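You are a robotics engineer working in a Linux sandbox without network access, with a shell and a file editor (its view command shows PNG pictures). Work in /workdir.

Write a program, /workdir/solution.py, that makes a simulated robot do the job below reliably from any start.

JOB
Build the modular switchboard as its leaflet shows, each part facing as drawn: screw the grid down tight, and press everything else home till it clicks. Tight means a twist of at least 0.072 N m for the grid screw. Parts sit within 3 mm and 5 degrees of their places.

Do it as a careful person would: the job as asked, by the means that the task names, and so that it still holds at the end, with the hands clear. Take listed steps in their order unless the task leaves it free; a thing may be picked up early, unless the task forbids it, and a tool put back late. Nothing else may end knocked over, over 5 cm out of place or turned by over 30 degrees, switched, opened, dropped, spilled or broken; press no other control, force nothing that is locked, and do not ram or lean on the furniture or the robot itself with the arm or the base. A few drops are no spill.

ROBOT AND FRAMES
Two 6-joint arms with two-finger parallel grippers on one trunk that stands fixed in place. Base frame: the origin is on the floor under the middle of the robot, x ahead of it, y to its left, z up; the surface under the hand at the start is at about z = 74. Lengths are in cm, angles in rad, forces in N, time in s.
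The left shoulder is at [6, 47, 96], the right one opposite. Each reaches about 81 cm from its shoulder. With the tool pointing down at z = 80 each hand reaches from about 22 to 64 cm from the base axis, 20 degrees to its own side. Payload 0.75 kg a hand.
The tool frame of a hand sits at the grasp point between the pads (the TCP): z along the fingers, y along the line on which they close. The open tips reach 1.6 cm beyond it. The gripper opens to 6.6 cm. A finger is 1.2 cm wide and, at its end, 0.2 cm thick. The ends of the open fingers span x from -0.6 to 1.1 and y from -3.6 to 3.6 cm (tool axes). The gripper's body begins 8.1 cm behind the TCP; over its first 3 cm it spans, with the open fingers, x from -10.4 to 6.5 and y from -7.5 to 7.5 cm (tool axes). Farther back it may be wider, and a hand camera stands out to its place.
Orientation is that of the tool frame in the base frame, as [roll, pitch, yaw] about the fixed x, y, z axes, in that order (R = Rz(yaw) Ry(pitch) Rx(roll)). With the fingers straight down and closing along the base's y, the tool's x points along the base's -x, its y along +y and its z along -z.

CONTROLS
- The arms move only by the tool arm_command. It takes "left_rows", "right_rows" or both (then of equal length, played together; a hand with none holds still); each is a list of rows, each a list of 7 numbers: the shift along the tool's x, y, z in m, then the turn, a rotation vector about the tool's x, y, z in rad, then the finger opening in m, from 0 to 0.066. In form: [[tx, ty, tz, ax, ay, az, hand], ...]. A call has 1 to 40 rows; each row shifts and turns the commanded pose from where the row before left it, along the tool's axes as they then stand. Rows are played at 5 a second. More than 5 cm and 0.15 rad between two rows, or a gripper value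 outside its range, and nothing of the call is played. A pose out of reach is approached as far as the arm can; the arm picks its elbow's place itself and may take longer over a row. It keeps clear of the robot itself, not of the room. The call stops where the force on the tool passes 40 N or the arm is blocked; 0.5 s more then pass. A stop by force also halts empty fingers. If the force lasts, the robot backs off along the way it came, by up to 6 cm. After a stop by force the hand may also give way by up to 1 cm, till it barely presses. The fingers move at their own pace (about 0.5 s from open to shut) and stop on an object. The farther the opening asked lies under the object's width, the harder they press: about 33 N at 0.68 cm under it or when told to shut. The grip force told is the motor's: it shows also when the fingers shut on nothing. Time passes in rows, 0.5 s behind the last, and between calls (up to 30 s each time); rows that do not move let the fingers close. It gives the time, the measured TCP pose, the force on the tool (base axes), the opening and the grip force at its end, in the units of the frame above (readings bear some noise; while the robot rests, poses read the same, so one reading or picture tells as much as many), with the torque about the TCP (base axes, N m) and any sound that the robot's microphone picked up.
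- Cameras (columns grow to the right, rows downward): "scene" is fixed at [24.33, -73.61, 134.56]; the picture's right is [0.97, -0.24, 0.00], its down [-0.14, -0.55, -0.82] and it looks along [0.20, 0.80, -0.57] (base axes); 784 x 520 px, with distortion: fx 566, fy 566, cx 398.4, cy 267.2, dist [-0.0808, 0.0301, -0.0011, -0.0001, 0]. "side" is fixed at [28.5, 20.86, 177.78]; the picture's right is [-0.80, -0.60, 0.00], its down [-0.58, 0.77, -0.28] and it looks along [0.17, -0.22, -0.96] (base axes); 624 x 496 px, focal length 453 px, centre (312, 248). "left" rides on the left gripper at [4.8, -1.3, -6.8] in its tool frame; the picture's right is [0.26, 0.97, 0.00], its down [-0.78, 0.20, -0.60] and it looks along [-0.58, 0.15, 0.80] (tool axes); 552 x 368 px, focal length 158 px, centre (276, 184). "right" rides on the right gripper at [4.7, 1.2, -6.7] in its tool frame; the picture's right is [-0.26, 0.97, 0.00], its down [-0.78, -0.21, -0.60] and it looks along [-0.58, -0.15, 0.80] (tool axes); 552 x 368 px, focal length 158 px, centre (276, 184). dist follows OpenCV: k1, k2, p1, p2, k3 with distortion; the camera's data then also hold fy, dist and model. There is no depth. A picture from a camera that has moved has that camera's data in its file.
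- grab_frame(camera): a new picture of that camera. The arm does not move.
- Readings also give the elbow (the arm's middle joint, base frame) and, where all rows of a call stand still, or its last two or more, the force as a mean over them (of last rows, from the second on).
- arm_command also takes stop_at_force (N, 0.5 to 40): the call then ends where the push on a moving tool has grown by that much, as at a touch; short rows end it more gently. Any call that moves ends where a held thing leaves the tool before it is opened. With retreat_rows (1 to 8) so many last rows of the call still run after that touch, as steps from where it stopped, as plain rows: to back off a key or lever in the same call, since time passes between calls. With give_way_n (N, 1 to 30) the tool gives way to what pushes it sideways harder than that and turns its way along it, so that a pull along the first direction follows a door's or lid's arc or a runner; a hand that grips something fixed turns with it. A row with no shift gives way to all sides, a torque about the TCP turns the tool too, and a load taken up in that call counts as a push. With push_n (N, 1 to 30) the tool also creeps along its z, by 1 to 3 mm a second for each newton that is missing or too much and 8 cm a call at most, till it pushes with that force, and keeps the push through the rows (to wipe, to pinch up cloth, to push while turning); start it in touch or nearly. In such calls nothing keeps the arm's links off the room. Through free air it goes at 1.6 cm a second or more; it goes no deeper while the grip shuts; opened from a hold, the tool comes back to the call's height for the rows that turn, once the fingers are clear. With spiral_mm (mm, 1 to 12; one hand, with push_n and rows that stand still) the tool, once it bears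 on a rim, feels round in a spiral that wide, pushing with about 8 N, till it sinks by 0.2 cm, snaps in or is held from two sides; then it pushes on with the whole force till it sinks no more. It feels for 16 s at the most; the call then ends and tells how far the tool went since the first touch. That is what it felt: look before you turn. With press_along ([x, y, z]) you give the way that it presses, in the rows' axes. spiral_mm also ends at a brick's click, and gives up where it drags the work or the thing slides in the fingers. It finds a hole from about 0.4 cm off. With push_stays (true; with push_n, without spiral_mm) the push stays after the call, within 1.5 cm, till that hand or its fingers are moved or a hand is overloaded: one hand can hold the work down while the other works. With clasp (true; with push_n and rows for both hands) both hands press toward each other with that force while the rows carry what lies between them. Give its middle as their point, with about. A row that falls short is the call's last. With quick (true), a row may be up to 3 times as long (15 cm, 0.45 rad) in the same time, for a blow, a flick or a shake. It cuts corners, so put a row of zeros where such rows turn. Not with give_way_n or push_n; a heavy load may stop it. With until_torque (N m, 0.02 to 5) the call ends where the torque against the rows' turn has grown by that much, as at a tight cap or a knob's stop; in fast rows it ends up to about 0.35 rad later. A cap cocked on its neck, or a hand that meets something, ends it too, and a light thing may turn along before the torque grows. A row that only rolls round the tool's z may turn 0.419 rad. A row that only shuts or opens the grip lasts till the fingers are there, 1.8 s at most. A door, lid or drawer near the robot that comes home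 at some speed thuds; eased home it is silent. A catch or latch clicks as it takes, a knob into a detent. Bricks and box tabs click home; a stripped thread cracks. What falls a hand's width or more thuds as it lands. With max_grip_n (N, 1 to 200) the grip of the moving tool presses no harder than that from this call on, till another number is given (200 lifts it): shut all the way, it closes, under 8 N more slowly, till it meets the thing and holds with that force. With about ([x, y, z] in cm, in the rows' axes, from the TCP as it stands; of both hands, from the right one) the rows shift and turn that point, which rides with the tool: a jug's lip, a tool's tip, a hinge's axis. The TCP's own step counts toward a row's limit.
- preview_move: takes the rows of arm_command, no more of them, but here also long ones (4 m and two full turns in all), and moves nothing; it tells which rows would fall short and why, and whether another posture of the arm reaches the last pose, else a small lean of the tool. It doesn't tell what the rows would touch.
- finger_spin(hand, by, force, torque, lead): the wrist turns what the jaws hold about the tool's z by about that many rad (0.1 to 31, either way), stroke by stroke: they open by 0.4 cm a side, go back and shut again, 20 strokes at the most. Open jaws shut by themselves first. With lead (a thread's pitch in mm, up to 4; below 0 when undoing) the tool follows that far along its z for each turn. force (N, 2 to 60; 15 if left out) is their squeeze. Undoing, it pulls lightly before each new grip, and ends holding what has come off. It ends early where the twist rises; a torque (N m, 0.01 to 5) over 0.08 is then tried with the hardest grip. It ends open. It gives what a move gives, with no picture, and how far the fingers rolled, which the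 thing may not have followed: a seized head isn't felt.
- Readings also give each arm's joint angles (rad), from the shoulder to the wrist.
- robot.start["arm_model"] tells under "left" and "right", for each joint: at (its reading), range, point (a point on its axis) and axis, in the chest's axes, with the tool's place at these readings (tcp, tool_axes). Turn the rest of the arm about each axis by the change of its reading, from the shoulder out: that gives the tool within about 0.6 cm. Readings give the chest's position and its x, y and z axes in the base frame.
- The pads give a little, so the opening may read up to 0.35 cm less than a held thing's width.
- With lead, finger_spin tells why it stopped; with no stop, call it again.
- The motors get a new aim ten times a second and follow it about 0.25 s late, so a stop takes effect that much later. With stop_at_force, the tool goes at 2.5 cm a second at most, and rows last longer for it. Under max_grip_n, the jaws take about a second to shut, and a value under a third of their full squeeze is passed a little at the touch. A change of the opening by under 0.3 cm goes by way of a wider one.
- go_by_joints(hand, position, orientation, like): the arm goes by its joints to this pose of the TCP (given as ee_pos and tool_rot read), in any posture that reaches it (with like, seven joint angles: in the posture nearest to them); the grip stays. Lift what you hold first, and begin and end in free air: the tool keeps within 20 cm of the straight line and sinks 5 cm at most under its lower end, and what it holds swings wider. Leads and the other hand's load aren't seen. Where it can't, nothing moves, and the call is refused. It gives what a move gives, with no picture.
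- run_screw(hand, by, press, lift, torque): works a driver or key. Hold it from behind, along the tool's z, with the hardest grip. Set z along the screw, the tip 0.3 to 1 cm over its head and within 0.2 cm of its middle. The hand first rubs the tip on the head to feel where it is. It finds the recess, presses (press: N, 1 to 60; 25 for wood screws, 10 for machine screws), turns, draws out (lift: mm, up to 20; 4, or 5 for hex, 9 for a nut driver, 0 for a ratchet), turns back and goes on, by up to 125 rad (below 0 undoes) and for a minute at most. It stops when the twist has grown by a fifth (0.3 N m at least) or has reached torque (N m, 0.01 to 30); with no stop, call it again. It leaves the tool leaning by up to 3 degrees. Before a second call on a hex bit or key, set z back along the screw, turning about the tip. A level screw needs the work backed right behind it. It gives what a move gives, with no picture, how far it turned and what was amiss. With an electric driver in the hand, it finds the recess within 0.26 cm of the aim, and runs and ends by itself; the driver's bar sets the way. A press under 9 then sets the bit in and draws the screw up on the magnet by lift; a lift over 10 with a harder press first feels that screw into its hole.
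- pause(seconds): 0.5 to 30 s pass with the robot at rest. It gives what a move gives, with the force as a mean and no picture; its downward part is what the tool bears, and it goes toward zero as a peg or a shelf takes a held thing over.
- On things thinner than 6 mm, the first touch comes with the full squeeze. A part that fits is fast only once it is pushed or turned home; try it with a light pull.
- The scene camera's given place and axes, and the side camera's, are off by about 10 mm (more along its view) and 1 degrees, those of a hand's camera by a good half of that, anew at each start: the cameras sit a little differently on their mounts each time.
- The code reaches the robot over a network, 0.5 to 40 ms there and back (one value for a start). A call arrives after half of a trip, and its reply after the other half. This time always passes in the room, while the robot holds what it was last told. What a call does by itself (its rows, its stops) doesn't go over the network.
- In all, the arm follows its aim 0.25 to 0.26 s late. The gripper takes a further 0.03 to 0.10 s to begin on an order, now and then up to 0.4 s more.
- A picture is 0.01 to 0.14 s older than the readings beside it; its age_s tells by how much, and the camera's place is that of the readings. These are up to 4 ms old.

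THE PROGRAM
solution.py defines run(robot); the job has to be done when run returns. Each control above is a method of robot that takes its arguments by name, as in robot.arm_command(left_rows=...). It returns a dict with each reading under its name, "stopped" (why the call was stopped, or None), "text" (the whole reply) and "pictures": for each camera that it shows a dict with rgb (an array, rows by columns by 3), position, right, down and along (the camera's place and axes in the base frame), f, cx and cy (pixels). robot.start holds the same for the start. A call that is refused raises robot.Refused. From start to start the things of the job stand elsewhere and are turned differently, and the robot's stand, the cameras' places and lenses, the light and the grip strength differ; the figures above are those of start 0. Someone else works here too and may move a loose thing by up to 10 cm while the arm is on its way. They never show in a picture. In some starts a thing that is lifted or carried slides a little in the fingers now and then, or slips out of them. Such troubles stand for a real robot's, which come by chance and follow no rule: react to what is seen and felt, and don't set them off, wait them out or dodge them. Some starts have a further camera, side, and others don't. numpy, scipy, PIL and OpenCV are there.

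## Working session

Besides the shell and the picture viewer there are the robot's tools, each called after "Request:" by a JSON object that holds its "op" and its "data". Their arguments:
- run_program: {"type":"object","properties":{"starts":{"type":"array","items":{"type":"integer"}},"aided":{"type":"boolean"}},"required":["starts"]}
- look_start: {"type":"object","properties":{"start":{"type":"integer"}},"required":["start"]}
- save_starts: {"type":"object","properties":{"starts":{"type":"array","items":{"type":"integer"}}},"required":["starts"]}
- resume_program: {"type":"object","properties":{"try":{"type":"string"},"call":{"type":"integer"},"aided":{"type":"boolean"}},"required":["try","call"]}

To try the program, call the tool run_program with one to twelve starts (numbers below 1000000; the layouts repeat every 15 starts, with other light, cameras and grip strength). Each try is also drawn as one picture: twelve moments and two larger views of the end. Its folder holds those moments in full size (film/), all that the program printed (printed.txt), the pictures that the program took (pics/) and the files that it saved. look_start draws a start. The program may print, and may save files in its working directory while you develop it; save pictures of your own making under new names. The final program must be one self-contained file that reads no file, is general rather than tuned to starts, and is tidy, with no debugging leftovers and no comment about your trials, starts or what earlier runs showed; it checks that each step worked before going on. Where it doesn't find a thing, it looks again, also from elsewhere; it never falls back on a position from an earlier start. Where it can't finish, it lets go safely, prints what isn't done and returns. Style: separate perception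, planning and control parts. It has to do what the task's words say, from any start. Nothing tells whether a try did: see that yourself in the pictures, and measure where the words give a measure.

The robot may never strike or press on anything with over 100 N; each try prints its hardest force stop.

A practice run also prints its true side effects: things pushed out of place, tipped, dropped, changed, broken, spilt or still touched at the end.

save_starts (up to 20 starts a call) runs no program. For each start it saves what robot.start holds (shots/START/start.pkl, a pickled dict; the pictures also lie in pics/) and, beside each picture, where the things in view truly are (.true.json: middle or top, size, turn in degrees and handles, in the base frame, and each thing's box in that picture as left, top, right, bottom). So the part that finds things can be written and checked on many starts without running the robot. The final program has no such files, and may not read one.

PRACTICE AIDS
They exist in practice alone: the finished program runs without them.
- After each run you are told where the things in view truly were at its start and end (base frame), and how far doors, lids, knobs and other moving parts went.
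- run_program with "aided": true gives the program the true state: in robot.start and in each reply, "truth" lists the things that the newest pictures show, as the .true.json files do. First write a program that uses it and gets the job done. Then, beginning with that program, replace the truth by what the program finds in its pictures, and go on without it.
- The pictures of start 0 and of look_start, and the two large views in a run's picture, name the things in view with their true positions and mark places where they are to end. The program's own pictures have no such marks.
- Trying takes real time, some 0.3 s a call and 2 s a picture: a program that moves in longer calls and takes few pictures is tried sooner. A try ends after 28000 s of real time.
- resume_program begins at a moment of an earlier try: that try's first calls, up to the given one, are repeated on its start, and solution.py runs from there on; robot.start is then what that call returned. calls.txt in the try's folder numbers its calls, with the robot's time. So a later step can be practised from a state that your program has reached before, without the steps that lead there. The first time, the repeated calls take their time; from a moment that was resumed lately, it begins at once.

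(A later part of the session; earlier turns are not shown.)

Request:
{"op": "run_program", "data": {"starts": [75,83,78,79,89,86,85,81,82,77,87,88], "aided": true}}

```text
start 75: the program ran to its end; ended at 3101 s after 1977 calls; force stops 0; side effects: cover plate is still touched; picture: runs/067_start75/film.png
truly, at the start (base frame, cm): grey module grid middle [46.2, 29.0, 77.6], turned -90.0 degrees; blue neutral bar middle [63.4, -24.4, 75.9], turned 100.0 degrees; green earth bar middle [64.2, -16.2, 75.9], turned 2.0 degrees; grid screw middle [36.2, -9.9, 74.9], turned 55.0 degrees; grid screw middle [51.0, -24.6, 76.1], turned -160.0 degrees; amber indicator module middle [44.2, -21.4, 76.9], turned 79.0 degrees; white rocker switch middle [48.7, -15.3, 76.9], turned -62.0 degrees; white rocker switch middle [42.2, -14.8, 76.9], turned -164.0 degrees; white rocker switch middle [38.3, -32.8, 76.9], turned 166.0 degrees; fan regulator middle [58.2, -33.0, 77.4], turned -90.0 degrees; red power switch middle [44.9, -34.1, 76.9], turned 104.0 degrees; socket module middle [56.7, -26.5, 76.9], turned -178.0 degrees; cream blank module middle [50.9, -34.8, 76.9], turned 155.0 degrees; white rocker switch middle [54.9, -19.7, 76.9], turned -4.0 degrees; grey bell push middle [38.5, -21.8, 76.9], turned 4.0 degrees; white cover plate middle [61.8, 29.0, 77.7], turned -90.0 degrees
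truly, at the end (base frame, cm): grey module grid middle [50.3, 1.9, 79.5], turned -91.0 degrees; blue neutral bar middle [53.3, 1.9, 76.5], turned -90.0 degrees; green earth bar middle [47.3, 1.9, 76.5], turned -90.0 degrees; amber indicator module middle [53.8, 7.5, 79.4], turned 90.0 degrees; white rocker switch middle [53.7, 0.8, 79.4], turned -90.0 degrees; white rocker switch middle [53.7, 5.3, 79.4], turned -90.0 degrees; white rocker switch middle [53.7, 3.0, 79.4], turned -91.0 degrees; fan regulator middle [53.6, -2.6, 79.9], turned -91.0 degrees; red power switch middle [47.0, 7.6, 79.4], turned -91.0 degrees; socket module middle [47.0, 4.2, 79.4], turned -91.0 degrees; cream blank module middle [47.0, 0.8, 79.3], turned -91.0 degrees; white rocker switch middle [46.9, -1.4, 79.4], turned -90.0 degrees; grey bell push middle [46.9, -3.7, 79.4], turned -91.0 degrees; white cover plate middle [50.1, 2.0, 81.8], turned -90.0 degrees; black regulator knob middle [55.1, -12.7, 75.9], turned -60.0 degrees; wooden wall box middle [50.3, 1.9, 77.7], turned -90.0 degrees
A grid screw took a twist of 0.16 N m.
A grid screw took a twist of 0.15 N m.

start 83: the program ran to its end; ended at 3100 s after 2220 calls; force stops 1, the hardest at 40 N; side effects: module bell is still touched; picture: runs/067_start83/film.png
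truly, at the start (base frame, cm): grey module grid middle [46.2, 29.0, 77.6], turned -90.0 degrees; blue neutral bar middle [59.2, -14.2, 75.9], turned -170.0 degrees; green earth bar middle [61.2, -18.6, 75.9], turned -173.0 degrees; amber indicator module middle [50.0, -21.2, 76.9], turned -90.0 degrees; white rocker switch middle [41.5, -13.9, 76.9], turned -10.0 degrees; white rocker switch middle [50.0, -27.4, 76.9], turned -90.0 degrees; white rocker switch middle [40.5, -35.1, 76.9], turned 0.0 degrees; fan regulator middle [56.5, -33.8, 77.4], turned -70.0 degrees; red power switch middle [39.0, -27.1, 76.9], turned 143.0 degrees; socket module middle [59.7, -25.3, 76.9], turned -131.0 degrees; cream blank module middle [47.0, -33.6, 76.9], turned -158.0 degrees; white rocker switch middle [47.5, -13.8, 76.9], turned 128.0 degrees; grey bell push middle [36.7, -9.2, 75.7], turned 7.0 degrees; white cover plate middle [61.8, 29.0, 77.7], turned -90.0 degrees; black regulator knob middle [65.7, -34.5, 75.9], turned 90.0 degrees; wooden wall box middle [50.2, 2.0, 77.7], turned -90.0 degrees
truly, at the end (base frame, cm): grey module grid middle [50.4, 2.0, 79.5], turned -90.0 degrees; blue neutral bar middle [53.3, 1.9, 76.5], turned -90.0 degrees; green earth bar middle [47.3, 1.9, 76.5], turned -90.0 degrees; grid screw middle [50.3, 10.9, 79.3], turned 58.0 degrees; grid screw middle [50.3, -7.1, 79.3], turned 69.0 degrees; amber indicator module middle [53.8, 7.5, 79.4], turned -90.0 degrees; white rocker switch middle [53.7, 0.8, 79.4], turned -90.0 degrees; white rocker switch middle [53.7, 3.0, 79.4], turned -90.0 degrees; white rocker switch middle [47.0, -1.4, 79.4], turned -90.0 degrees; fan regulator middle [53.7, -2.6, 79.9], turned -91.0 degrees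; red power switch middle [47.1, 7.6, 79.4], turned -90.0 degrees; socket module middle [47.0, 4.2, 79.4], turned -91.0 degrees; cream blank module middle [47.0, 0.9, 79.4], turned -91.0 degrees; white rocker switch middle [53.7, 5.3, 79.4], turned -91.0 degrees; grey bell push middle [47.0, -3.7, 82.0], turned -91.0 degrees; white cover plate middle [61.8, 29.0, 77.7], turned -90.0 degrees
A grid screw took a twist of 0.22 N m.
A grid screw took a twist of 0.15 N m.

start 78: the program ran to its end; ended at 2036 s after 1519 calls; force stops 0; side effects: none; picture: runs/067_start78/film.png
truly, at the start (base frame, cm): grey module grid middle [41.2, 29.0, 77.6], turned -90.0 degrees; blue neutral bar middle [33.5, 0.5, 75.9], turned -97.0 degrees; green earth bar middle [62.2, -18.5, 75.9], turned -90.0 degrees; grid screw middle [44.7, -27.7, 76.1], turned 43.0 degrees; grid screw middle [61.9, -38.3, 76.1], turned -48.0 degrees; amber indicator module middle [34.9, -19.5, 76.9], turned -159.0 degrees; white rocker switch middle [57.5, -11.7, 76.9], turned -68.0 degrees; white rocker switch middle [57.2, -18.7, 76.9], turned -156.0 degrees; white rocker switch middle [37.5, -33.6, 76.9], turned -90.0 degrees; fan regulator middle [54.1, -32.8, 77.4], turned -177.0 degrees; red power switch middle [39.8, -15.9, 76.9], turned -7.0 degrees; socket module middle [53.2, -25.5, 76.9], turned -90.0 degrees; cream blank module middle [46.1, -37.3, 76.9], turned 116.0 degrees; white rocker switch middle [47.9, -14.8, 76.9], turned -163.0 degrees; grey bell push middle [35.4, -26.6, 76.9], turned -112.0 degrees; white cover plate middle [56.8, 29.0, 77.7], turned -90.0 degrees
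truly, at the end (base frame, cm): grey module grid middle [45.1, 1.9, 79.5], turned -90.0 degrees; blue neutral bar middle [48.1, 1.9, 76.5], turned 90.0 degrees; green earth bar middle [42.1, 1.9, 76.5], turned -90.0 degrees; amber indicator module middle [48.5, 7.5, 79.3], turned 90.0 degrees; white rocker switch middle [41.7, -1.5, 79.4], turned -90.0 degrees; white rocker switch middle [48.5, 0.8, 79.4], turned -90.0 degrees; white rocker switch middle [48.5, 5.3, 79.4], turned -90.0 degrees; fan regulator middle [48.4, -2.6, 79.9], turned -90.0 degrees; red power switch middle [41.8, 7.5, 79.4], turned -90.0 degrees; socket module middle [41.8, 4.2, 79.4], turned -91.0 degrees; cream blank module middle [41.8, 0.8, 79.4], turned 90.0 degrees; white rocker switch middle [48.5, 3.0, 79.4], turned -91.0 degrees; grey bell push middle [41.7, -3.7, 79.4], turned -90.0 degrees; white cover plate middle [45.1, 1.9, 80.6], turned -91.0 degrees; black regulator knob middle [48.4, -2.6, 81.8], turned 90.0 degrees; blue plug middle [39.4, -50.2, 75.8], turned -90.0 degrees
A grid screw took a twist of 0.16 N m.
A grid screw took a twist of 0.16 N m.
The switchboard is built.

start 79: the program ran to its end; ended at 1873 s after 1372 calls; force stops 0; side effects: none; picture: runs/067_start79/film.png
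truly, at the start (base frame, cm): grey module grid middle [36.2, 34.0, 77.6], turned -90.0 degrees; blue neutral bar middle [54.1, -9.3, 75.9], turned 136.0 degrees; green earth bar middle [58.6, -23.3, 75.9], turned -91.0 degrees; amber indicator module middle [42.1, -14.2, 76.9], turned 93.0 degrees; white rocker switch middle [32.5, -10.0, 76.9], turned -90.0 degrees; white rocker switch middle [40.0, -22.4, 76.9], turned -90.0 degrees; white rocker switch middle [29.9, -27.6, 76.9], turned -125.0 degrees; fan regulator middle [48.2, -28.0, 77.4], turned -90.0 degrees; red power switch middle [32.5, -22.4, 76.9], turned -90.0 degrees; socket module middle [48.2, -20.5, 76.9], turned -90.0 degrees; cream blank module middle [41.5, -26.6, 76.9], turned -74.0 degrees; white rocker switch middle [40.0, -10.0, 76.9], turned -90.0 degrees; grey bell push middle [32.5, -16.2, 76.9], turned -90.0 degrees; white cover plate middle [51.8, 34.0, 77.7], turned -90.0 degrees; black regulator knob middle [54.3, -30.7, 75.9], turned 110.0 degrees; wooden wall box middle [40.2, 7.0, 77.7], turned -90.0 degrees
truly, at the end (base frame, cm): grey module grid middle [40.1, 7.0, 79.5], turned -90.0 degrees; blue neutral bar middle [43.1, 7.0, 76.5], turned -90.0 degrees; green earth bar middle [37.1, 7.0, 76.5], turned -90.0 degrees; amber indicator module middle [43.5, 12.6, 79.3], turned 90.0 degrees; white rocker switch middle [43.4, 10.3, 79.4], turned -90.0 degrees; white rocker switch middle [43.4, 5.8, 79.4], turned -90.0 degrees; white rocker switch middle [36.7, 3.6, 79.4], turned -91.0 degrees; fan regulator middle [43.4, 2.5, 79.9], turned -90.0 degrees; red power switch middle [36.7, 12.6, 79.4], turned -90.0 degrees; socket module middle [36.7, 9.2, 79.4], turned -90.0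 degrees; cream blank module middle [36.7, 5.9, 79.4], turned -90.0 degrees; white rocker switch middle [43.4, 8.1, 79.4], turned -90.0 degrees; grey bell push middle [36.7, 1.3, 79.4], turned -90.0 degrees; white cover plate middle [40.1, 7.0, 80.6], turned -90.0 degrees; black regulator knob middle [43.4, 2.5, 81.8], turned -129.0 degrees; blue plug middle [34.4, -45.2, 75.8], turned -90.0 degrees
A grid screw took a twist of 0.17 N m.
A grid screw took a twist of 0.18 N m.
The switchboard is built.

start 89: the program ran to its end; ended at 2205 s after 1610 calls; force stops 0; side effects: none; picture: runs/067_start89/film.png
truly, at the start (base frame, cm): grey module grid middle [41.2, 29.0, 77.6], turned -90.0 degrees; blue neutral bar middle [59.3, -12.6, 75.9], turned -178.0 degrees; green earth bar middle [62.2, -18.5, 75.9], turned -90.0 degrees; grid screw middle [56.5, -5.6, 76.1], turned 154.0 degrees; grid screw middle [39.4, -29.3, 76.1], turned -119.0 degrees; amber indicator module middle [43.8, -17.6, 76.9], turned 70.0 degrees; white rocker switch middle [51.6, -11.9, 76.9], turned 85.0 degrees; white rocker switch middle [52.9, -24.4, 76.9], turned 119.0 degrees; white rocker switch middle [47.5, -34.1, 76.9], turned 29.0 degrees; fan regulator middle [46.2, -23.6, 77.4], turned -103.0 degrees; red power switch middle [31.8, -30.6, 75.7], turned -6.0 degrees; socket module middle [62.0, -36.0, 76.9], turned -131.0 degrees; cream blank module middle [35.3, -14.2, 76.9], turned 66.0 degrees; white rocker switch middle [55.7, -1.1, 76.9], turned -2.0 degrees; grey bell push middle [37.5, -21.2, 76.9], turned -90.0 degrees; white cover plate middle [56.8, 29.0, 77.7], turned -90.0 degrees
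truly, at the end (base frame, cm): grey module grid middle [45.1, 1.9, 79.5], turned -90.0 degrees; blue neutral bar middle [48.1, 1.9, 76.5], turned -90.0 degrees; green earth bar middle [42.1, 1.9, 76.5], turned -90.0 degrees; amber indicator module middle [48.6, 7.5, 79.4], turned -90.0 degrees; white rocker switch middle [48.5, 0.8, 79.4], turned -91.0 degrees; white rocker switch middle [48.5, 3.0, 79.4], turned -90.0 degrees; white rocker switch middle [48.5, 5.3, 79.4], turned -90.0 degrees; fan regulator middle [48.5, -2.6, 79.9], turned -91.0 degrees; red power switch middle [41.8, 7.6, 79.4], turned -91.0 degrees; socket module middle [41.8, 4.2, 79.4], turned -91.0 degrees; cream blank module middle [41.7, 0.8, 79.3], turned 90.0 degrees; white rocker switch middle [41.8, -1.4, 79.4], turned -90.0 degrees; grey bell push middle [41.7, -3.7, 79.4], turned -90.0 degrees; white cover plate middle [45.1, 1.9, 80.6], turned -91.0 degrees; black regulator knob middle [48.5, -2.6, 81.8], turned -44.0 degrees; blue plug middle [39.4, -50.2, 75.8], turned -90.0 degrees
A grid screw took a twist of 0.23 N m.
A grid screw took a twist of 0.14 N m.
The switchboard is built.

start 86: the program ran to its end; ended at 2498 s after 1734 calls; force stops 1, the hardest at 40 N; side effects: none; picture: runs/067_start86/film.png
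truly, at the start (base frame, cm): grey module grid middle [41.2, 44.0, 77.6], turned -90.0 degrees; blue neutral bar middle [57.2, -3.5, 75.9], turned -90.0 degrees; green earth bar middle [62.2, -3.5, 75.9], turned -90.0 degrees; grid screw middle [31.4, 0.6, 74.9], turned 15.0 degrees; amber indicator module middle [51.1, -4.9, 76.9], turned 86.0 degrees; white rocker switch middle [37.5, 0.0, 76.9], turned -90.0 degrees; white rocker switch middle [40.9, -17.4, 76.9], turned -97.0 degrees; white rocker switch middle [60.9, -20.9, 76.9], turned 99.0 degrees; fan regulator middle [53.2, -18.0, 77.4], turned -90.0 degrees; red power switch middle [33.4, 8.7, 76.9], turned 144.0 degrees; socket module middle [53.2, -10.5, 76.9], turned -90.0 degrees; cream blank module middle [57.3, 3.3, 76.9], turned 59.0 degrees; white rocker switch middle [44.6, -5.3, 76.9], turned 119.0 degrees; grey bell push middle [35.1, -19.5, 76.9], turned 165.0 degrees; white cover plate middle [56.8, 44.0, 77.7], turned -90.0 degrees; black regulator knob middle [50.5, 0.0, 75.9], turned -152.0 degrees
truly, at the end (base frame, cm): grey module grid middle [45.0, 16.9, 79.5], turned -89.0 degrees; blue neutral bar middle [48.0, 17.0, 76.5], turned -89.0 degrees; green earth bar middle [42.0, 16.9, 76.5], turned -90.0 degrees; amber indicator module middle [48.3, 22.5, 79.3], turned -89.0 degrees; white rocker switch middle [48.3, 20.3, 79.4], turned -89.0 degrees; white rocker switch middle [48.4, 18.0, 79.4], turned -89.0 degrees; white rocker switch middle [41.7, 13.5, 79.4], turned -90.0 degrees; fan regulator middle [48.4, 12.4, 79.9], turned -89.0 degrees; red power switch middle [41.6, 22.5, 79.4], turned -89.0 degrees; socket module middle [41.6, 19.1, 79.4], turned -89.0 degrees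; cream blank module middle [41.7, 15.7, 79.3], turned 90.0 degrees; white rocker switch middle [48.4, 15.8, 79.4], turned -89.0 degrees; grey bell push middle [41.7, 11.2, 79.4], turned -90.0 degrees; white cover plate middle [45.0, 16.9, 80.6], turned -89.0 degrees; black regulator knob middle [48.4, 12.4, 81.8], turned -151.0 degrees; yellow plug middle [39.4, -41.8, 75.8], turned -90.0 degrees
A grid screw took a twist of 0.16 N m.
A grid screw took a twist of 0.29 N m.
The switchboard is built.

start 85: the program ran to its end; ended at 2377 s after 1810 calls; force stops 0; side effects: none; picture: runs/067_start85/film.png
truly, at the start (base frame, cm): grey module grid middle [36.2, 24.0, 77.6], turned -90.0 degrees; blue neutral bar middle [52.2, -23.5, 75.9], turned -90.0 degrees; green earth bar middle [57.2, -23.5, 75.9], turned -90.0 degrees; grid screw middle [43.0, -42.4, 76.1], turned 106.0 degrees; grid screw middle [29.6, -24.7, 76.1], turned -138.0 degrees; amber indicator module middle [37.9, -25.2, 76.9], turned 108.0 degrees; white rocker switch middle [32.8, -25.9, 76.9], turned 4.0 degrees; white rocker switch middle [40.0, -32.4, 76.9], turned -90.0 degrees; white rocker switch middle [42.5, -19.3, 76.9], turned 107.0 degrees; fan regulator middle [50.3, -39.0, 77.4], turned -120.0 degrees; red power switch middle [29.6, -19.6, 76.9], turned -55.0 degrees; socket module middle [46.9, -25.9, 76.9], turned 57.0 degrees; cream blank module middle [40.1, -36.3, 76.9], turned -90.0 degrees; white rocker switch middle [49.3, -33.4, 76.9], turned 92.0 degrees; grey bell push middle [28.3, -12.6, 76.9], turned -91.0 degrees; white cover plate middle [51.8, 24.0, 77.7], turned -90.0 degrees
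truly, at the end (base frame, cm): grey module grid middle [40.1, -2.9, 79.5], turned -90.0 degrees; blue neutral bar middle [43.1, -2.9, 76.5], turned 90.0 degrees; green earth bar middle [37.1, -3.0, 76.5], turned -90.0 degrees; amber indicator module middle [43.5, 2.7, 79.5], turned 89.0 degrees; white rocker switch middle [43.5, -1.8, 79.4], turned -91.0 degrees; white rocker switch middle [43.5, -4.0, 79.4], turned -90.0 degrees; white rocker switch middle [36.8, -6.3, 79.4], turned -90.0 degrees; fan regulator middle [43.5, -7.4, 79.9], turned -90.0 degrees; red power switch middle [36.8, 2.7, 79.4], turned -91.0 degrees; socket module middle [36.8, -0.6, 79.4], turned -90.0 degrees; cream blank module middle [36.7, -4.0, 79.5], turned -91.0 degrees; white rocker switch middle [43.5, 0.5, 79.4], turned -91.0 degrees; grey bell push middle [36.8, -8.5, 79.4], turned -91.0 degrees; white cover plate middle [40.1, -2.9, 80.6], turned -90.0 degrees; black regulator knob middle [43.5, -7.4, 81.8], turned 178.0 degrees; red plug middle [34.4, -48.6, 75.8], turned -90.0 degrees
A grid screw took a twist of 0.18 N m.
A grid screw took a twist of 0.19 N m.
The switchboard is built.

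start 81: the program ran to its end; ended at 3101 s after 1339 calls; force stops 0; side effects: none; picture: runs/067_start81/film.png
truly, at the start (base frame, cm): grey module grid middle [36.2, 24.0, 77.6], turned -90.0 degrees; blue neutral bar middle [53.6, -17.1, 75.9], turned -177.0 degrees; green earth bar middle [57.2, -23.5, 75.9], turned -90.0 degrees; grid screw middle [55.9, -31.7, 76.6], turned 90.0 degrees; grid screw middle [50.8, -13.8, 76.1], turned -27.0 degrees; amber indicator module middle [31.3, -40.6, 76.9], turned -34.0 degrees; white rocker switch middle [33.7, -18.2, 76.9], turned 67.0 degrees; white rocker switch middle [40.0, -32.4, 76.9], turned -90.0 degrees; white rocker switch middle [29.9, -27.0, 76.9], turned 84.0 degrees; fan regulator middle [48.8, -39.3, 77.4], turned 155.0 degrees; red power switch middle [32.5, -32.4, 76.9], turned -90.0 degrees; socket module middle [49.0, -31.3, 76.9], turned 24.0 degrees; cream blank module middle [37.1, -26.5, 76.9], turned -30.0 degrees; white rocker switch middle [52.2, -22.0, 76.9], turned 146.0 degrees; grey bell push middle [46.1, -22.3, 76.9], turned -11.0 degrees; white cover plate middle [51.8, 24.0, 77.7], turned -90.0 degrees
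truly, at the end (base frame, cm): grey module grid middle [40.0, -3.0, 79.5], turned -90.0 degrees; blue neutral bar middle [43.1, -3.1, 76.5], turned -90.0 degrees; green earth bar middle [37.1, -3.1, 76.5], turned -91.0 degrees; grid screw middle [55.9, -31.7, 76.6], turned 90.0 degrees; grid screw middle [40.1, -12.1, 79.3], turned 20.0 degrees; amber indicator module middle [31.3, -40.6, 76.9], turned -34.0 degrees; white rocker switch middle [37.4, -20.3, 76.3], turned 10.0 degrees; white rocker switch middle [32.6, -18.4, 76.9], turned 150.0 degrees; white rocker switch middle [29.9, -27.0, 76.9], turned 84.0 degrees; fan regulator middle [48.8, -39.3, 77.4], turned 155.0 degrees; red power switch middle [32.5, -32.4, 76.9], turned -90.0 degrees; socket module middle [49.0, -31.3, 76.9], turned 24.0 degrees; cream blank module middle [37.1, -26.5, 76.9], turned -30.0 degrees; white rocker switch middle [29.7, -12.4, 76.9], turned -1.0 degrees; grey bell push middle [35.7, -37.9, 76.9], turned 0.0 degrees; white cover plate middle [51.8, 24.0, 77.7], turned -90.0 degrees

start 82: the program ran to its end; ended at 2177 s after 1567 calls; force stops 0; side effects: none; picture: runs/067_start82/film.png
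truly, at the start (base frame, cm): grey module grid middle [36.2, 44.0, 77.6], turned -90.0 degrees; blue neutral bar middle [52.2, -3.5, 75.9], turned -90.0 degrees; green earth bar middle [57.2, -3.5, 75.9], turned -90.0 degrees; grid screw middle [26.6, -6.0, 74.9], turned -89.0 degrees; amber indicator module middle [40.0, -6.2, 76.9], turned -90.0 degrees; white rocker switch middle [29.1, 9.1, 76.9], turned -1.0 degrees; white rocker switch middle [28.5, -0.3, 76.9], turned -65.0 degrees; white rocker switch middle [29.0, -20.9, 76.9], turned -31.0 degrees; fan regulator middle [56.6, -21.2, 77.4], turned -115.0 degrees; red power switch middle [29.4, -13.9, 76.9], turned -75.0 degrees; socket module middle [48.2, -10.5, 76.9], turned -90.0 degrees; cream blank module middle [47.5, -3.3, 76.9], turned -140.0 degrees; white rocker switch middle [36.0, -18.0, 76.9], turned -172.0 degrees; grey bell push middle [50.2, -19.1, 76.9], turned -16.0 degrees; white cover plate middle [51.8, 44.0, 77.7], turned -90.0 degrees; black regulator knob middle [42.5, -19.4, 75.9], turned -97.0 degrees
truly, at the end (base frame, cm): grey module grid middle [40.1, 17.0, 79.5], turned -90.0 degrees; blue neutral bar middle [43.1, 16.9, 76.5], turned -90.0 degrees; green earth bar middle [37.1, 16.9, 76.5], turned -90.0 degrees; amber indicator module middle [43.5, 22.6, 79.3], turned -90.0 degrees; white rocker switch middle [43.5, 20.4, 79.4], turned -90.0 degrees; white rocker switch middle [43.5, 18.1, 79.4], turned -90.0 degrees; white rocker switch middle [36.8, 13.6, 79.4], turned -90.0 degrees; fan regulator middle [43.5, 12.5, 79.9], turned -90.0 degrees; red power switch middle [36.8, 22.6, 79.4], turned -90.0 degrees; socket module middle [36.8, 19.2, 79.4], turned -90.0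 degrees; cream blank module middle [36.8, 15.8, 79.3], turned -90.0 degrees; white rocker switch middle [43.5, 15.9, 79.4], turned -89.0 degrees; grey bell push middle [36.8, 11.3, 79.4], turned -90.0 degrees; white cover plate middle [40.1, 16.9, 80.6], turned -90.0 degrees; black regulator knob middle [43.5, 12.5, 81.8], turned -156.0 degrees; yellow plug middle [39.9, -45.2, 75.8], turned -90.0 degrees
A grid screw took a twist of 0.21 N m.
A grid screw took a twist of 0.16 N m.
The switchboard is built.

start 77: the program ran to its end; ended at 2227 s after 1704 calls; force stops 0; side effects: none; picture: runs/067_start77/film.png
truly, at the start (base frame, cm): grey module grid middle [36.2, 34.0, 77.6], turned -90.0 degrees; blue neutral bar middle [49.0, -8.7, 75.9], turned -26.0 degrees; green earth bar middle [57.2, -13.5, 75.9], turned -90.0 degrees; grid screw middle [55.9, -4.9, 76.1], turned -17.0 degrees; amber indicator module middle [29.7, -4.2, 76.9], turned 1.0 degrees; white rocker switch middle [46.8, -15.8, 76.9], turned 17.0 degrees; white rocker switch middle [38.6, -23.8, 76.9], turned -100.0 degrees; white rocker switch middle [30.1, -30.6, 76.9], turned -177.0 degrees; fan regulator middle [39.5, -15.4, 77.4], turned 30.0 degrees; red power switch middle [32.5, -22.4, 76.9], turned -90.0 degrees; socket module middle [31.2, -16.7, 76.9], turned -55.0 degrees; cream blank module middle [35.8, -31.4, 76.9], turned -138.0 degrees; white rocker switch middle [38.8, -8.3, 76.9], turned 104.0 degrees; grey bell push middle [28.5, 17.0, 76.9], turned 129.0 degrees; white cover plate middle [51.8, 34.0, 77.7], turned -90.0 degrees; black regulator knob middle [46.9, -24.5, 75.9], turned -80.0 degrees
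truly, at the end (base frame, cm): grey module grid middle [40.0, 7.1, 79.5], turned -90.0 degrees; blue neutral bar middle [43.1, 7.0, 76.5], turned 90.0 degrees; green earth bar middle [37.1, 7.0, 76.5], turned -90.0 degrees; amber indicator module middle [43.4, 12.7, 79.4], turned -90.0 degrees; white rocker switch middle [36.7, 3.8, 79.4], turned -90.0 degrees; white rocker switch middle [43.4, 8.2, 79.4], turned -90.0 degrees; white rocker switch middle [43.4, 6.0, 79.4], turned -90.0 degrees; fan regulator middle [43.4, 2.6, 79.9], turned -90.0 degrees; red power switch middle [36.7, 12.8, 79.4], turned -91.0 degrees; socket module middle [36.7, 9.4, 79.4], turned -91.0 degrees; cream blank module middle [36.7, 6.0, 79.4], turned -90.0 degrees; white rocker switch middle [43.4, 10.5, 79.4], turned -90.0 degrees; grey bell push middle [36.7, 1.5, 79.4], turned -90.0 degrees; white cover plate middle [40.1, 7.0, 80.6], turned -90.0 degrees; black regulator knob middle [43.4, 2.6, 81.8], turned 70.0 degrees; blue plug middle [34.4, -45.2, 75.8], turned -90.0 degrees
A grid screw took a twist of 0.16 N m.
A grid screw took a twist of 0.17 N m.
The switchboard is built.

start 87: the program ran to its end; ended at 2406 s after 1767 calls; force stops 0; side effects: none; picture: runs/067_start87/film.png
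truly, at the start (base frame, cm): grey module grid middle [36.2, 39.0, 77.6], turned -90.0 degrees; blue neutral bar middle [52.2, -8.5, 75.9], turned -90.0 degrees; green earth bar middle [57.2, -8.5, 75.9], turned -90.0 degrees; grid screw middle [47.1, -9.9, 76.1], turned 86.0 degrees; grid screw middle [38.6, -28.3, 76.1], turned 46.0 degrees; amber indicator module middle [39.2, -22.6, 76.9], turned 93.0 degrees; white rocker switch middle [26.4, 5.7, 75.7], turned -9.0 degrees; white rocker switch middle [40.0, -17.4, 76.9], turned -90.0 degrees; white rocker switch middle [30.9, -22.8, 76.9], turned -63.0 degrees; fan regulator middle [48.5, -19.7, 77.4], turned -122.0 degrees; red power switch middle [32.5, -17.4, 76.9], turned -90.0 degrees; socket module middle [32.0, -10.4, 76.9], turned 53.0 degrees; cream blank module middle [28.6, -3.5, 76.9], turned 44.0 degrees; white rocker switch middle [40.2, -9.4, 76.9], turned -89.0 degrees; grey bell push middle [43.7, -5.0, 76.9], turned 71.0 degrees; white cover plate middle [51.8, 39.0, 77.7], turned -90.0 degrees
truly, at the end (base frame, cm): grey module grid middle [40.2, 12.0, 79.5], turned -91.0 degrees; blue neutral bar middle [43.2, 11.9, 76.5], turned -90.0 degrees; green earth bar middle [37.2, 11.9, 76.5], turned -90.0 degrees; amber indicator module middle [43.6, 17.6, 79.3], turned 90.0 degrees; white rocker switch middle [43.5, 15.3, 79.4], turned -90.0 degrees; white rocker switch middle [43.5, 10.8, 79.4], turned -91.0 degrees; white rocker switch middle [36.8, 8.6, 79.4], turned -90.0 degrees; fan regulator middle [43.5, 7.5, 79.9], turned -91.0 degrees; red power switch middle [36.9, 17.6, 79.4], turned -90.0 degrees; socket module middle [36.8, 14.3, 79.4], turned -90.0 degrees; cream blank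 module middle [36.8, 10.9, 79.3], turned -90.0 degrees; white rocker switch middle [43.5, 13.1, 79.4], turned -90.0 degrees; grey bell push middle [36.8, 6.4, 79.4], turned -90.0 degrees; white cover plate middle [40.2, 11.9, 80.6], turned -90.0 degrees; black regulator knob middle [43.5, 7.5, 81.8], turned 59.0 degrees; yellow plug middle [34.4, -46.8, 75.8], turned -90.0 degrees
A grid screw took a twist of 0.17 N m.
A grid screw took a twist of 0.16 N m.
The switchboard is built.

start 88: the program ran to its end; ended at 1950 s after 1268 calls; force stops 0; side effects: module switch is still touched; picture: runs/067_start88/film.png
truly, at the start (base frame, cm): grey module grid middle [36.2, 34.0, 77.6], turned -90.0 degrees; blue neutral bar middle [52.2, -13.5, 75.9], turned -90.0 degrees; green earth bar middle [57.2, -13.5, 75.9], turned -90.0 degrees; grid screw middle [55.9, -21.7, 76.6], turned 90.0 degrees; grid screw middle [37.8, -25.2, 76.1], turned -145.0 degrees; amber indicator module middle [38.6, -19.9, 76.9], turned 68.0 degrees; white rocker switch middle [28.3, -3.1, 76.9], turned 47.0 degrees; white rocker switch middle [47.7, -14.3, 76.9], turned 179.0 degrees; white rocker switch middle [37.0, -10.7, 76.9], turned 95.0 degrees; fan regulator middle [50.1, -28.2, 77.4], turned -101.0 degrees; red power switch middle [29.5, -28.8, 76.9], turned 179.0 degrees; socket module middle [48.2, -20.5, 76.9], turned -90.0 degrees; cream blank module middle [32.4, -16.4, 76.9], turned 4.0 degrees; white rocker switch middle [29.3, -9.4, 76.9], turned -11.0 degrees; grey bell push middle [50.6, -5.8, 76.9], turned 3.0 degrees; white cover plate middle [51.8, 34.0, 77.7], turned -90.0 degrees
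truly, at the end (base frame, cm): grey module grid middle [40.1, 7.1, 79.5], turned -90.0 degrees; blue neutral bar middle [43.1, 7.1, 76.5], turned -90.0 degrees; green earth bar middle [37.1, 7.1, 76.5], turned -90.0 degrees; grid screw middle [40.1, 16.1, 79.3], turned -94.0 degrees; grid screw middle [40.1, -1.9, 79.3], turned 106.0 degrees; amber indicator module middle [43.4, 12.7, 79.4], turned -90.0 degrees; white rocker switch middle [43.5, 10.5, 79.4], turned -90.0 degrees; white rocker switch middle [47.7, -14.3, 76.9], turned 179.0 degrees; white rocker switch middle [37.0, -10.7, 76.9], turned 95.0 degrees; fan regulator middle [50.1, -28.2, 77.4], turned -101.0 degrees; red power switch middle [29.5, -28.8, 76.9], turned 179.0 degrees; socket module middle [48.2, -20.5, 76.9], turned -90.0 degrees; cream blank module middle [32.4, -16.4, 76.9], turned 4.0 degrees; white rocker switch middle [43.5, 8.1, 83.0], turned -90.0 degrees; grey bell push middle [50.6, -5.8, 76.9], turned 3.0 degrees; white cover plate middle [52.0, 33.8, 77.9], turned -92.0 degrees
A grid screw took a twist of 0.15 N m.
A grid screw took a twist of 0.15 N m.
```

```bash
cd /workdir && sed -n 520,800p src/f_job.py
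```

```text
                return
            self.lift(1.2)
        raise Failure("the screw does not go into its hole")

    def enter(self, seat, target):
        """Lowers the load, gently at first, past the rim of its seat. Tells whether it has gone in."""
        arm, depth = self.arm, min(0.7, seat.entry - seat.release + 0.05)
        if self.lower(target, seat.entry - 0.33, 0.06) > seat.entry - 0.11:
            return False
        if seat.kind in (COVER, KNOB):
            return True
        lag = self.lower(target, seat.entry - depth, 0.06) - (seat.entry - depth)
        if lag > 0.14 and seat.kind in MODULES:  # it may have caught on the rim and swung in the fingers
            pose, holds = arm.load.pose, arm.holds
            self.check_hold(arm.picture())
            say('swung', dd(difference(arm.load.pose, pose)))  #dbg
            if length(difference(arm.load.pose, pose)[3:]) > 3 * DEG:
                return False
            arm.load.pose, arm.holds = pose, holds
        return lag < 0.38

    def push_in(self, seat, target):
        """Lowers a load that is past the rim as far as the fingers may go, and pushes. Tells whether it is nearly home."""
        arm, clicks = self.arm, self.sounds["snap"]
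        aside = shift(y=-0.08 * (seat.kind in MODULES))  # keeps a module's cap off its neighbour's
        for _ in range(3):
            target = aside @ target
            if self.lower(target, seat.release - 0.05, 0.1) < 0.95:
                break
            self.lower(aside @ target, 1.5, 0.1)
        else:
            return False
        for factor in (1, 1.6):
            if seat.force and self.sounds["snap"] == clicks and (factor == 1 or self.height_over(target) > 0.35):
                arm.push(shift(z=self.height_over(target) - 0.3) @ target @ inverse(arm.load.pose), factor * seat.force)
                say('push', dd(difference(arm.tool @ arm.load.pose, target)), arm.force)  #dbg
        return self.sounds["snap"] > clicks or self.height_over(target) < 0.7

    def insert(self, seat, twist):
        """Sets the load into its seat, and presses it home if it can. A plate may be left hanging on the rim."""
        arm, clear = self.arm, seat.entry + (2.0 if seat.kind in MODULES else 1.0)
        self.travel(within_reach(arm, shift(z=clear) @ self.place_of(seat) @ twist @ inverse(arm.load.pose)))
        self.align(seat, twist, clear, 0.15, 3)
        for attempt, spot in enumerate(PECKS):
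            target = self.align(seat, shift(*spot) @ twist, seat.entry + 0.42, 0.05, 3)
            entered = self.enter(seat, target)
            if (entered or attempt > 1) if seat.kind.plate else entered and self.push_in(seat, target):
                return
            blocked = self.height_over(target) > seat.entry + 0.35
            self.lower(target, seat.entry + 0.42 + 1.5 * blocked, 0.15)
            if blocked:
                break
        raise Failure(f"the {seat.kind.name} does not go into its seat")

    def bring(self, seat):
        """Fetches a part for the seat; it changes hands or grasps on the mat where one grasp cannot do it."""
        for _ in range(10):
            parts = self.supply(seat.kind)
            part, carry = plan_carry(self.arms, parts, shift(z=seat.release) @ self.place_of(seat), self.things(), self.loose)
            if np.isinf(carry.cost):
                self.lose(part)
                self.snags.clear()
                raise Failure(f"no hand can take the {part.kind.name} where it lies")
            if part.kind is ROCKER and part.evidence < 8 and not part.inspected and tilt_of(part.pose) < 0.5:
                self.inspect(part)
                continue
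            say('PLAN', part.kind.name, pp(part.pose), carry.arm.side, carry.cost, carry.final or pp(carry.goal), 'tool', pp(part.pose @ carry.take @ FINGERS_DOWN), pp(carry.goal @ inverse(carry.held) @ FINGERS_DOWN))  #dbg
            if carry.final and part.kind.plate:
                self.use(carry.arm).opening = carry.opening
                self.travel(within_reach(carry.arm, shift(z=1.2) @ carry.goal @ inverse(carry.held)))
                self.sight_box()
                say('bearing', self.fit.found, self.fit.sought, pp(self.bearing @ self.place_of(seat)))  #dbg
            self.take(part, carry)
            if carry.final:
                twist = turn(yaw_of(inverse(self.place_of(seat)) @ carry.goal) * Z)
                if seat.kind is SCREW:
                    self.plant(seat, carry.goal)
                else:
                    self.insert(seat, twist)
                seat.part = self.let_go(carry.goal if seat.kind is SCREW else self.place_of(seat) @ twist)
                return self.built.append(seat.part)
            self.set_down(carry.goal)
        raise Failure(f"the {seat.kind.name} cannot be brought to its seat")

    def offset_of(self, seat):
        """How far the part is seen to be off its seat. One that is not in it at all counts as loose again."""
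        picture, _ = self.sight_box(seat.part)
        part, others = seat.part, [self.box, *self.parts(seat.part)]
        home = shift(z=seat.pose[2, 3] - part.pose[2, 3]) @ part.pose
        if length(self.arm.tool[:2, 3] - home[:2, 3]) > 3:
            self.view(apply(home, part.shape.high * Z), 13)
            picture, _ = self.sight_box(seat.part)
        fits = [locate([picture], Thing(part.shape, shift(z=rise) @ home), spread(0.08, 0.08, 0.3, 0.02, 0.02, 0.02),
                       (5, 3, 2), others) for rise in np.arange(0, seat.entry + 0.2, 0.45)]
        fit = max(fits, key=lambda fit: fit.share + 0.1 * (fit is fits[0]))
        say('offset', [(f.found, f.sought) for f in fits], dd(difference(fit.pose, home)))  #dbg
        if fit.share < 0.4:
            self.unseat(seat, None)
        if seat.kind is GRID and fit.pose[2, 3] < home[2, 3] + 0.2:
            part.pose = shift(*fit.pose[:2, 3], home[2, 3]) @ turn(yaw_of(fit.pose) * Z)
        return fit.pose, difference(fit.pose, home)

    def unseat(self, seat, pose):
        part, seat.part, seat.turned = seat.part, None, 0
        self.built.remove(part)
        self.loose.append(part)
        if pose is None:
            self.lose(part)
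        else:
            part.pose = pose
        raise Failure(f"the {seat.kind.name} does not sit in its place")

    def touch(self, part, rise):
        """Sets both fingertips on the middle of a part that stands this high over its seat. Gives the tool's pose."""
        top = apply(part.pose, part.kind.patches[0][2] * Z) + rise * Z
        arm, arm.opening, tool = plan_press(self.arms, part, top, self.things(part))
        self.use(arm)
        self.travel(within_reach(arm, shift(z=2) @ tool))
        tool = self.sight_box(part)[1] @ tool
        arm.go(shift(z=0.9) @ tool, 0.2)
        arm.settle(shift(z=0.9) @ tool)
        arm.go(shift(z=0.1) @ tool, 0.1)
        return tool

    def press(self, part, force, rise=0.0):
        tool = self.touch(part, rise)
        self.arm.push(shift(z=-0.15) @ tool, min(force, HARDEST))
        say('press', force, dd(difference(self.arm.tool, tool)), self.arm.force)  #dbg
        self.lift(2.5)

    def shuffle_in(self, seat):
        """Drags a plate that hangs on a rim with the fingertips till it drops in.

        The cover hangs by the end that has to move outwards, the grid by the end that has to move inwards.
        """
        for attempt in range(7):
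            pose, offset = self.offset_of(seat)
            if offset[2] + 6 * abs(offset[3:5]).sum() < seat.entry - 0.33:
                return
            if attempt == 6 or length(offset[:2]) + 10 * abs(offset[5]) > 0.8:
                self.unseat(seat, pose)
            way = np.sign(offset[0]) * (-1) ** (attempt + 1) * X
            if length(offset[3:5]) > 1.2 * DEG:
                way = unit(np.cross(Z, offset[3:])) * (1 if seat.kind is COVER else -1)
            tool = shift(z=-0.4) @ self.touch(seat.part, offset[2])
            self.arm.follow([shift(*step * way) @ tool for step in np.linspace(-0.05, 0.6 + 0.1 * attempt, 14)])
            say('drag', way, dd(difference(self.arm.tool, tool)), self.arm.force)  #dbg
            self.lift(2.5)

    def centre_grid(self):
        """Shifts the grid under its slack screws to the middle of the box; elsewhere the cover would jam the modules."""
        def misfit(offset):
            return (abs(offset[:2]) * [1, 0.8]).max() + 6 * abs(offset[5])

        for tolerance in (0.035, 0.04, 0.045, 0.05, 0.06):
            offset = self.sight_grid()
            if misfit(offset) < tolerance:
                return
            carry = plan_direct(self.arms, GRID, self.grid.pose, [self.grid.pose], self.things(self.grid))
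            arm, goal = self.use(carry.arm), self.grid.pose @ carry.take
            arm.opening = carry.opening
            self.travel(within_reach(arm, shift(z=2) @ goal))
            goal = self.sight_box()[1] @ goal
            arm.go(goal, 0.2)
            arm.settle(goal)
            bias, start = self.grid_offset([self.sight_box()[0]]) - offset, arm.tool
            arm.grip(carry.width - 0.4)
            for attempt in range(8):
                rest = self.grid_offset([self.sight_box()[0]]) - bias
                rest[1] = offset[1] + difference(arm.tool, start)[1]  # the box's ends hardly show from here
                if misfit(rest) < 0.015 + 0.003 * attempt:
                    break
                goal = nudged(goal, difference(arm.tool, goal) * [1, 1, 0, 0, 0, 1] - rest)
                arm.settle(goal, learn=False)
                say('nudge', dd(rest), dd(difference(arm.tool, start)), arm.force)  #dbg
            arm.grip(carry.opening)
            self.back_off()
        self.sight_grid()

    @property
    def all_latched(self):
        """Whether one more catch has been heard to take than to spring open since the last part was made fast."""
        return self.sounds["snap"] > self.sounds["pop"]

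    def press_round(self, latest):
        """Presses on all that may have sprung out of its catch, the nearest first, till that has clicked again.

        The knob is left out, as a push on it unlatches the regulator that bears it.
        """
        seats = [seat for seat in self.seats if seat.part and seat.force and seat.kind is not KNOB
                 and (seat.pose[2, 3] > FLOOR or self.grid is None)]
        seats.sort(key=lambda seat: length(seat.pose[:2, 3] - latest.pose[:2, 3]))
        for factor, seat in [(1, seats[0]), *((1.6, seat) for seat in seats * 2)]:
            if not self.all_latched:
                self.press(seat.part, factor * seat.force)

    def snap_home(self, seat):
        """Presses the part till it clicks, and then whatever was heard to spring out meanwhile."""
        for factor in (1, 1.7, 2.5):
            if self.all_latched or self.sounds["snap"] and seat.kind is KNOB:
                break
            pose, offset = self.offset_of(seat)
            if offset[2] > seat.entry - 0.15 or factor > 1 and offset[2] > 1.0:
                self.unseat(seat, pose)
            self.press(seat.part, factor * seat.force, max(offset[2] - 0.2, 0))
        if self.sounds["pop"]:
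            self.press_round(seat)
        pose, offset = self.offset_of(seat)
        if length(offset[:3]) > (0.6 if self.all_latched else 0.3):
            self.unseat(seat, pose)
        self.sounds.clear()

    def pinch(self, seat, grasp, force=200):
        """Shuts the fingers over a screw. Gives the width of what they hold."""
        arm = self.arm
        goal = self.sight_box(seat.part)[1] @ grasp
        arm.settle(shift(z=0.9) @ goal)
        for _ in range(5):
            arm.settle(goal, learn=False)
            if length(difference(arm.tool, goal)[:3] * [1, 1, 2]) < 0.12:
                break
        self.d = difference(arm.tool, goal)  #dbg
        arm.grip(0, max_grip_n=force)
        return arm.width

    def spin(self, seat, grasp, opening):
        """Turns a screw by one stroke of the wrist, the last ones with a light grip. Tells whether it was met."""
        arm, angle = self.arm, 0
        met = 0.6 < self.pinch(seat, grasp, 200 if seat.turned < THREAD / 2 else 9) < 1.05
        if met:
            before = arm.q[5]
            arm.roll(STROKE, until_torque=0.2)
            angle = abs(arm.q[5] - before)
            resists = arm.stopped or arm.width < EMPTY
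            seat.turned += max(angle, STROKE / 2) + 2 * STROKE * bool(resists and seat.turned > 0.7 * THREAD)
        say('stroke', self.d[:3], angle, bool(arm.stopped), 'w', arm.width, arm.force[2], arm.torque[2], screws_truth(self))  #dbg
        arm.grip(opening)
        self.lift(1.3)
        arm.roll(-angle)
        return met

    def start_thread(self, seat, grasp):
        """Gives a planted screw its first turns and a light pull. One that comes along is the hand's load again."""
        arm, screw = self.arm, seat.part
        if not sum(self.spin(seat, grasp, WIDE_PINCH) for _ in range(2)):
            self.unseat(seat, None)
        self.pinch(seat, grasp, 8)
        for goal in [shift(z=height) @ arm.tool for height in (1.1, 2.2)]:
            arm.settle(goal, learn=False)
            say('pull', dd(difference(arm.tool, goal)), arm.width, arm.force, screws_truth(self))  #dbg
            if arm.width < 2 * EMPTY or arm.tool[2, 3] < goal[2, 3] - 0.3:
                return arm.grip(SCREW_OPENING)
        self.built.remove(screw)
        screw.pose, seat.part, seat.turned = inverse(grasp) @ shift(z=0.8) @ seat.pose, None, 0
        arm.load, arm.purchase, arm.holds = screw, screw.pose, [screw.pose]
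        raise Failure("the screw does not take its thread")

    def run_down(self, seat):
        """Spins the screw in till the fingers shut on nothing just over its seated head, and leaves it slack."""
        arm, start = plan_turning(self.arms, [*seat.pose[:2, 3], GRID_TOP + 0.13])
        grasp, misses = start @ shift(-0.15), 0
        self.use(arm).opening = WIDE_PINCH if seat.turned < 3 * STROKE else SCREW_OPENING
        self.travel(within_reach(arm, shift(z=1.8) @ grasp))
        if seat.turned < 3 * STROKE:
            self.start_thread(seat, shift(z=BOX_TOP - GRID_TOP) @ grasp)
        for extra in range(0, 10, 2):
            while seat.turned < THREAD + extra * STROKE:
                misses = 0 if self.spin(seat, grasp, SCREW_OPENING) else misses + 1
                if misses > 5:
                    self.unseat(seat, None)
            proud = self.pinch(seat, shift(z=0.47) @ grasp) > 2 * EMPTY
            say('proud', arm.width, self.d[:3])  #dbg
            arm.grip(SCREW_OPENING)
            self.lift(1.0)
            if not proud:
                seat.part.pose = seat.pose
                arm.roll(SLACK)
                self.pinch(seat, start @ turn(SLACK * Z) @ shift(-0.15))
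                arm.roll(-SLACK, 0.15)
                say('slack', arm.width, screws_truth(self))  #dbg
                arm.grip(SCREW_OPENING)
```

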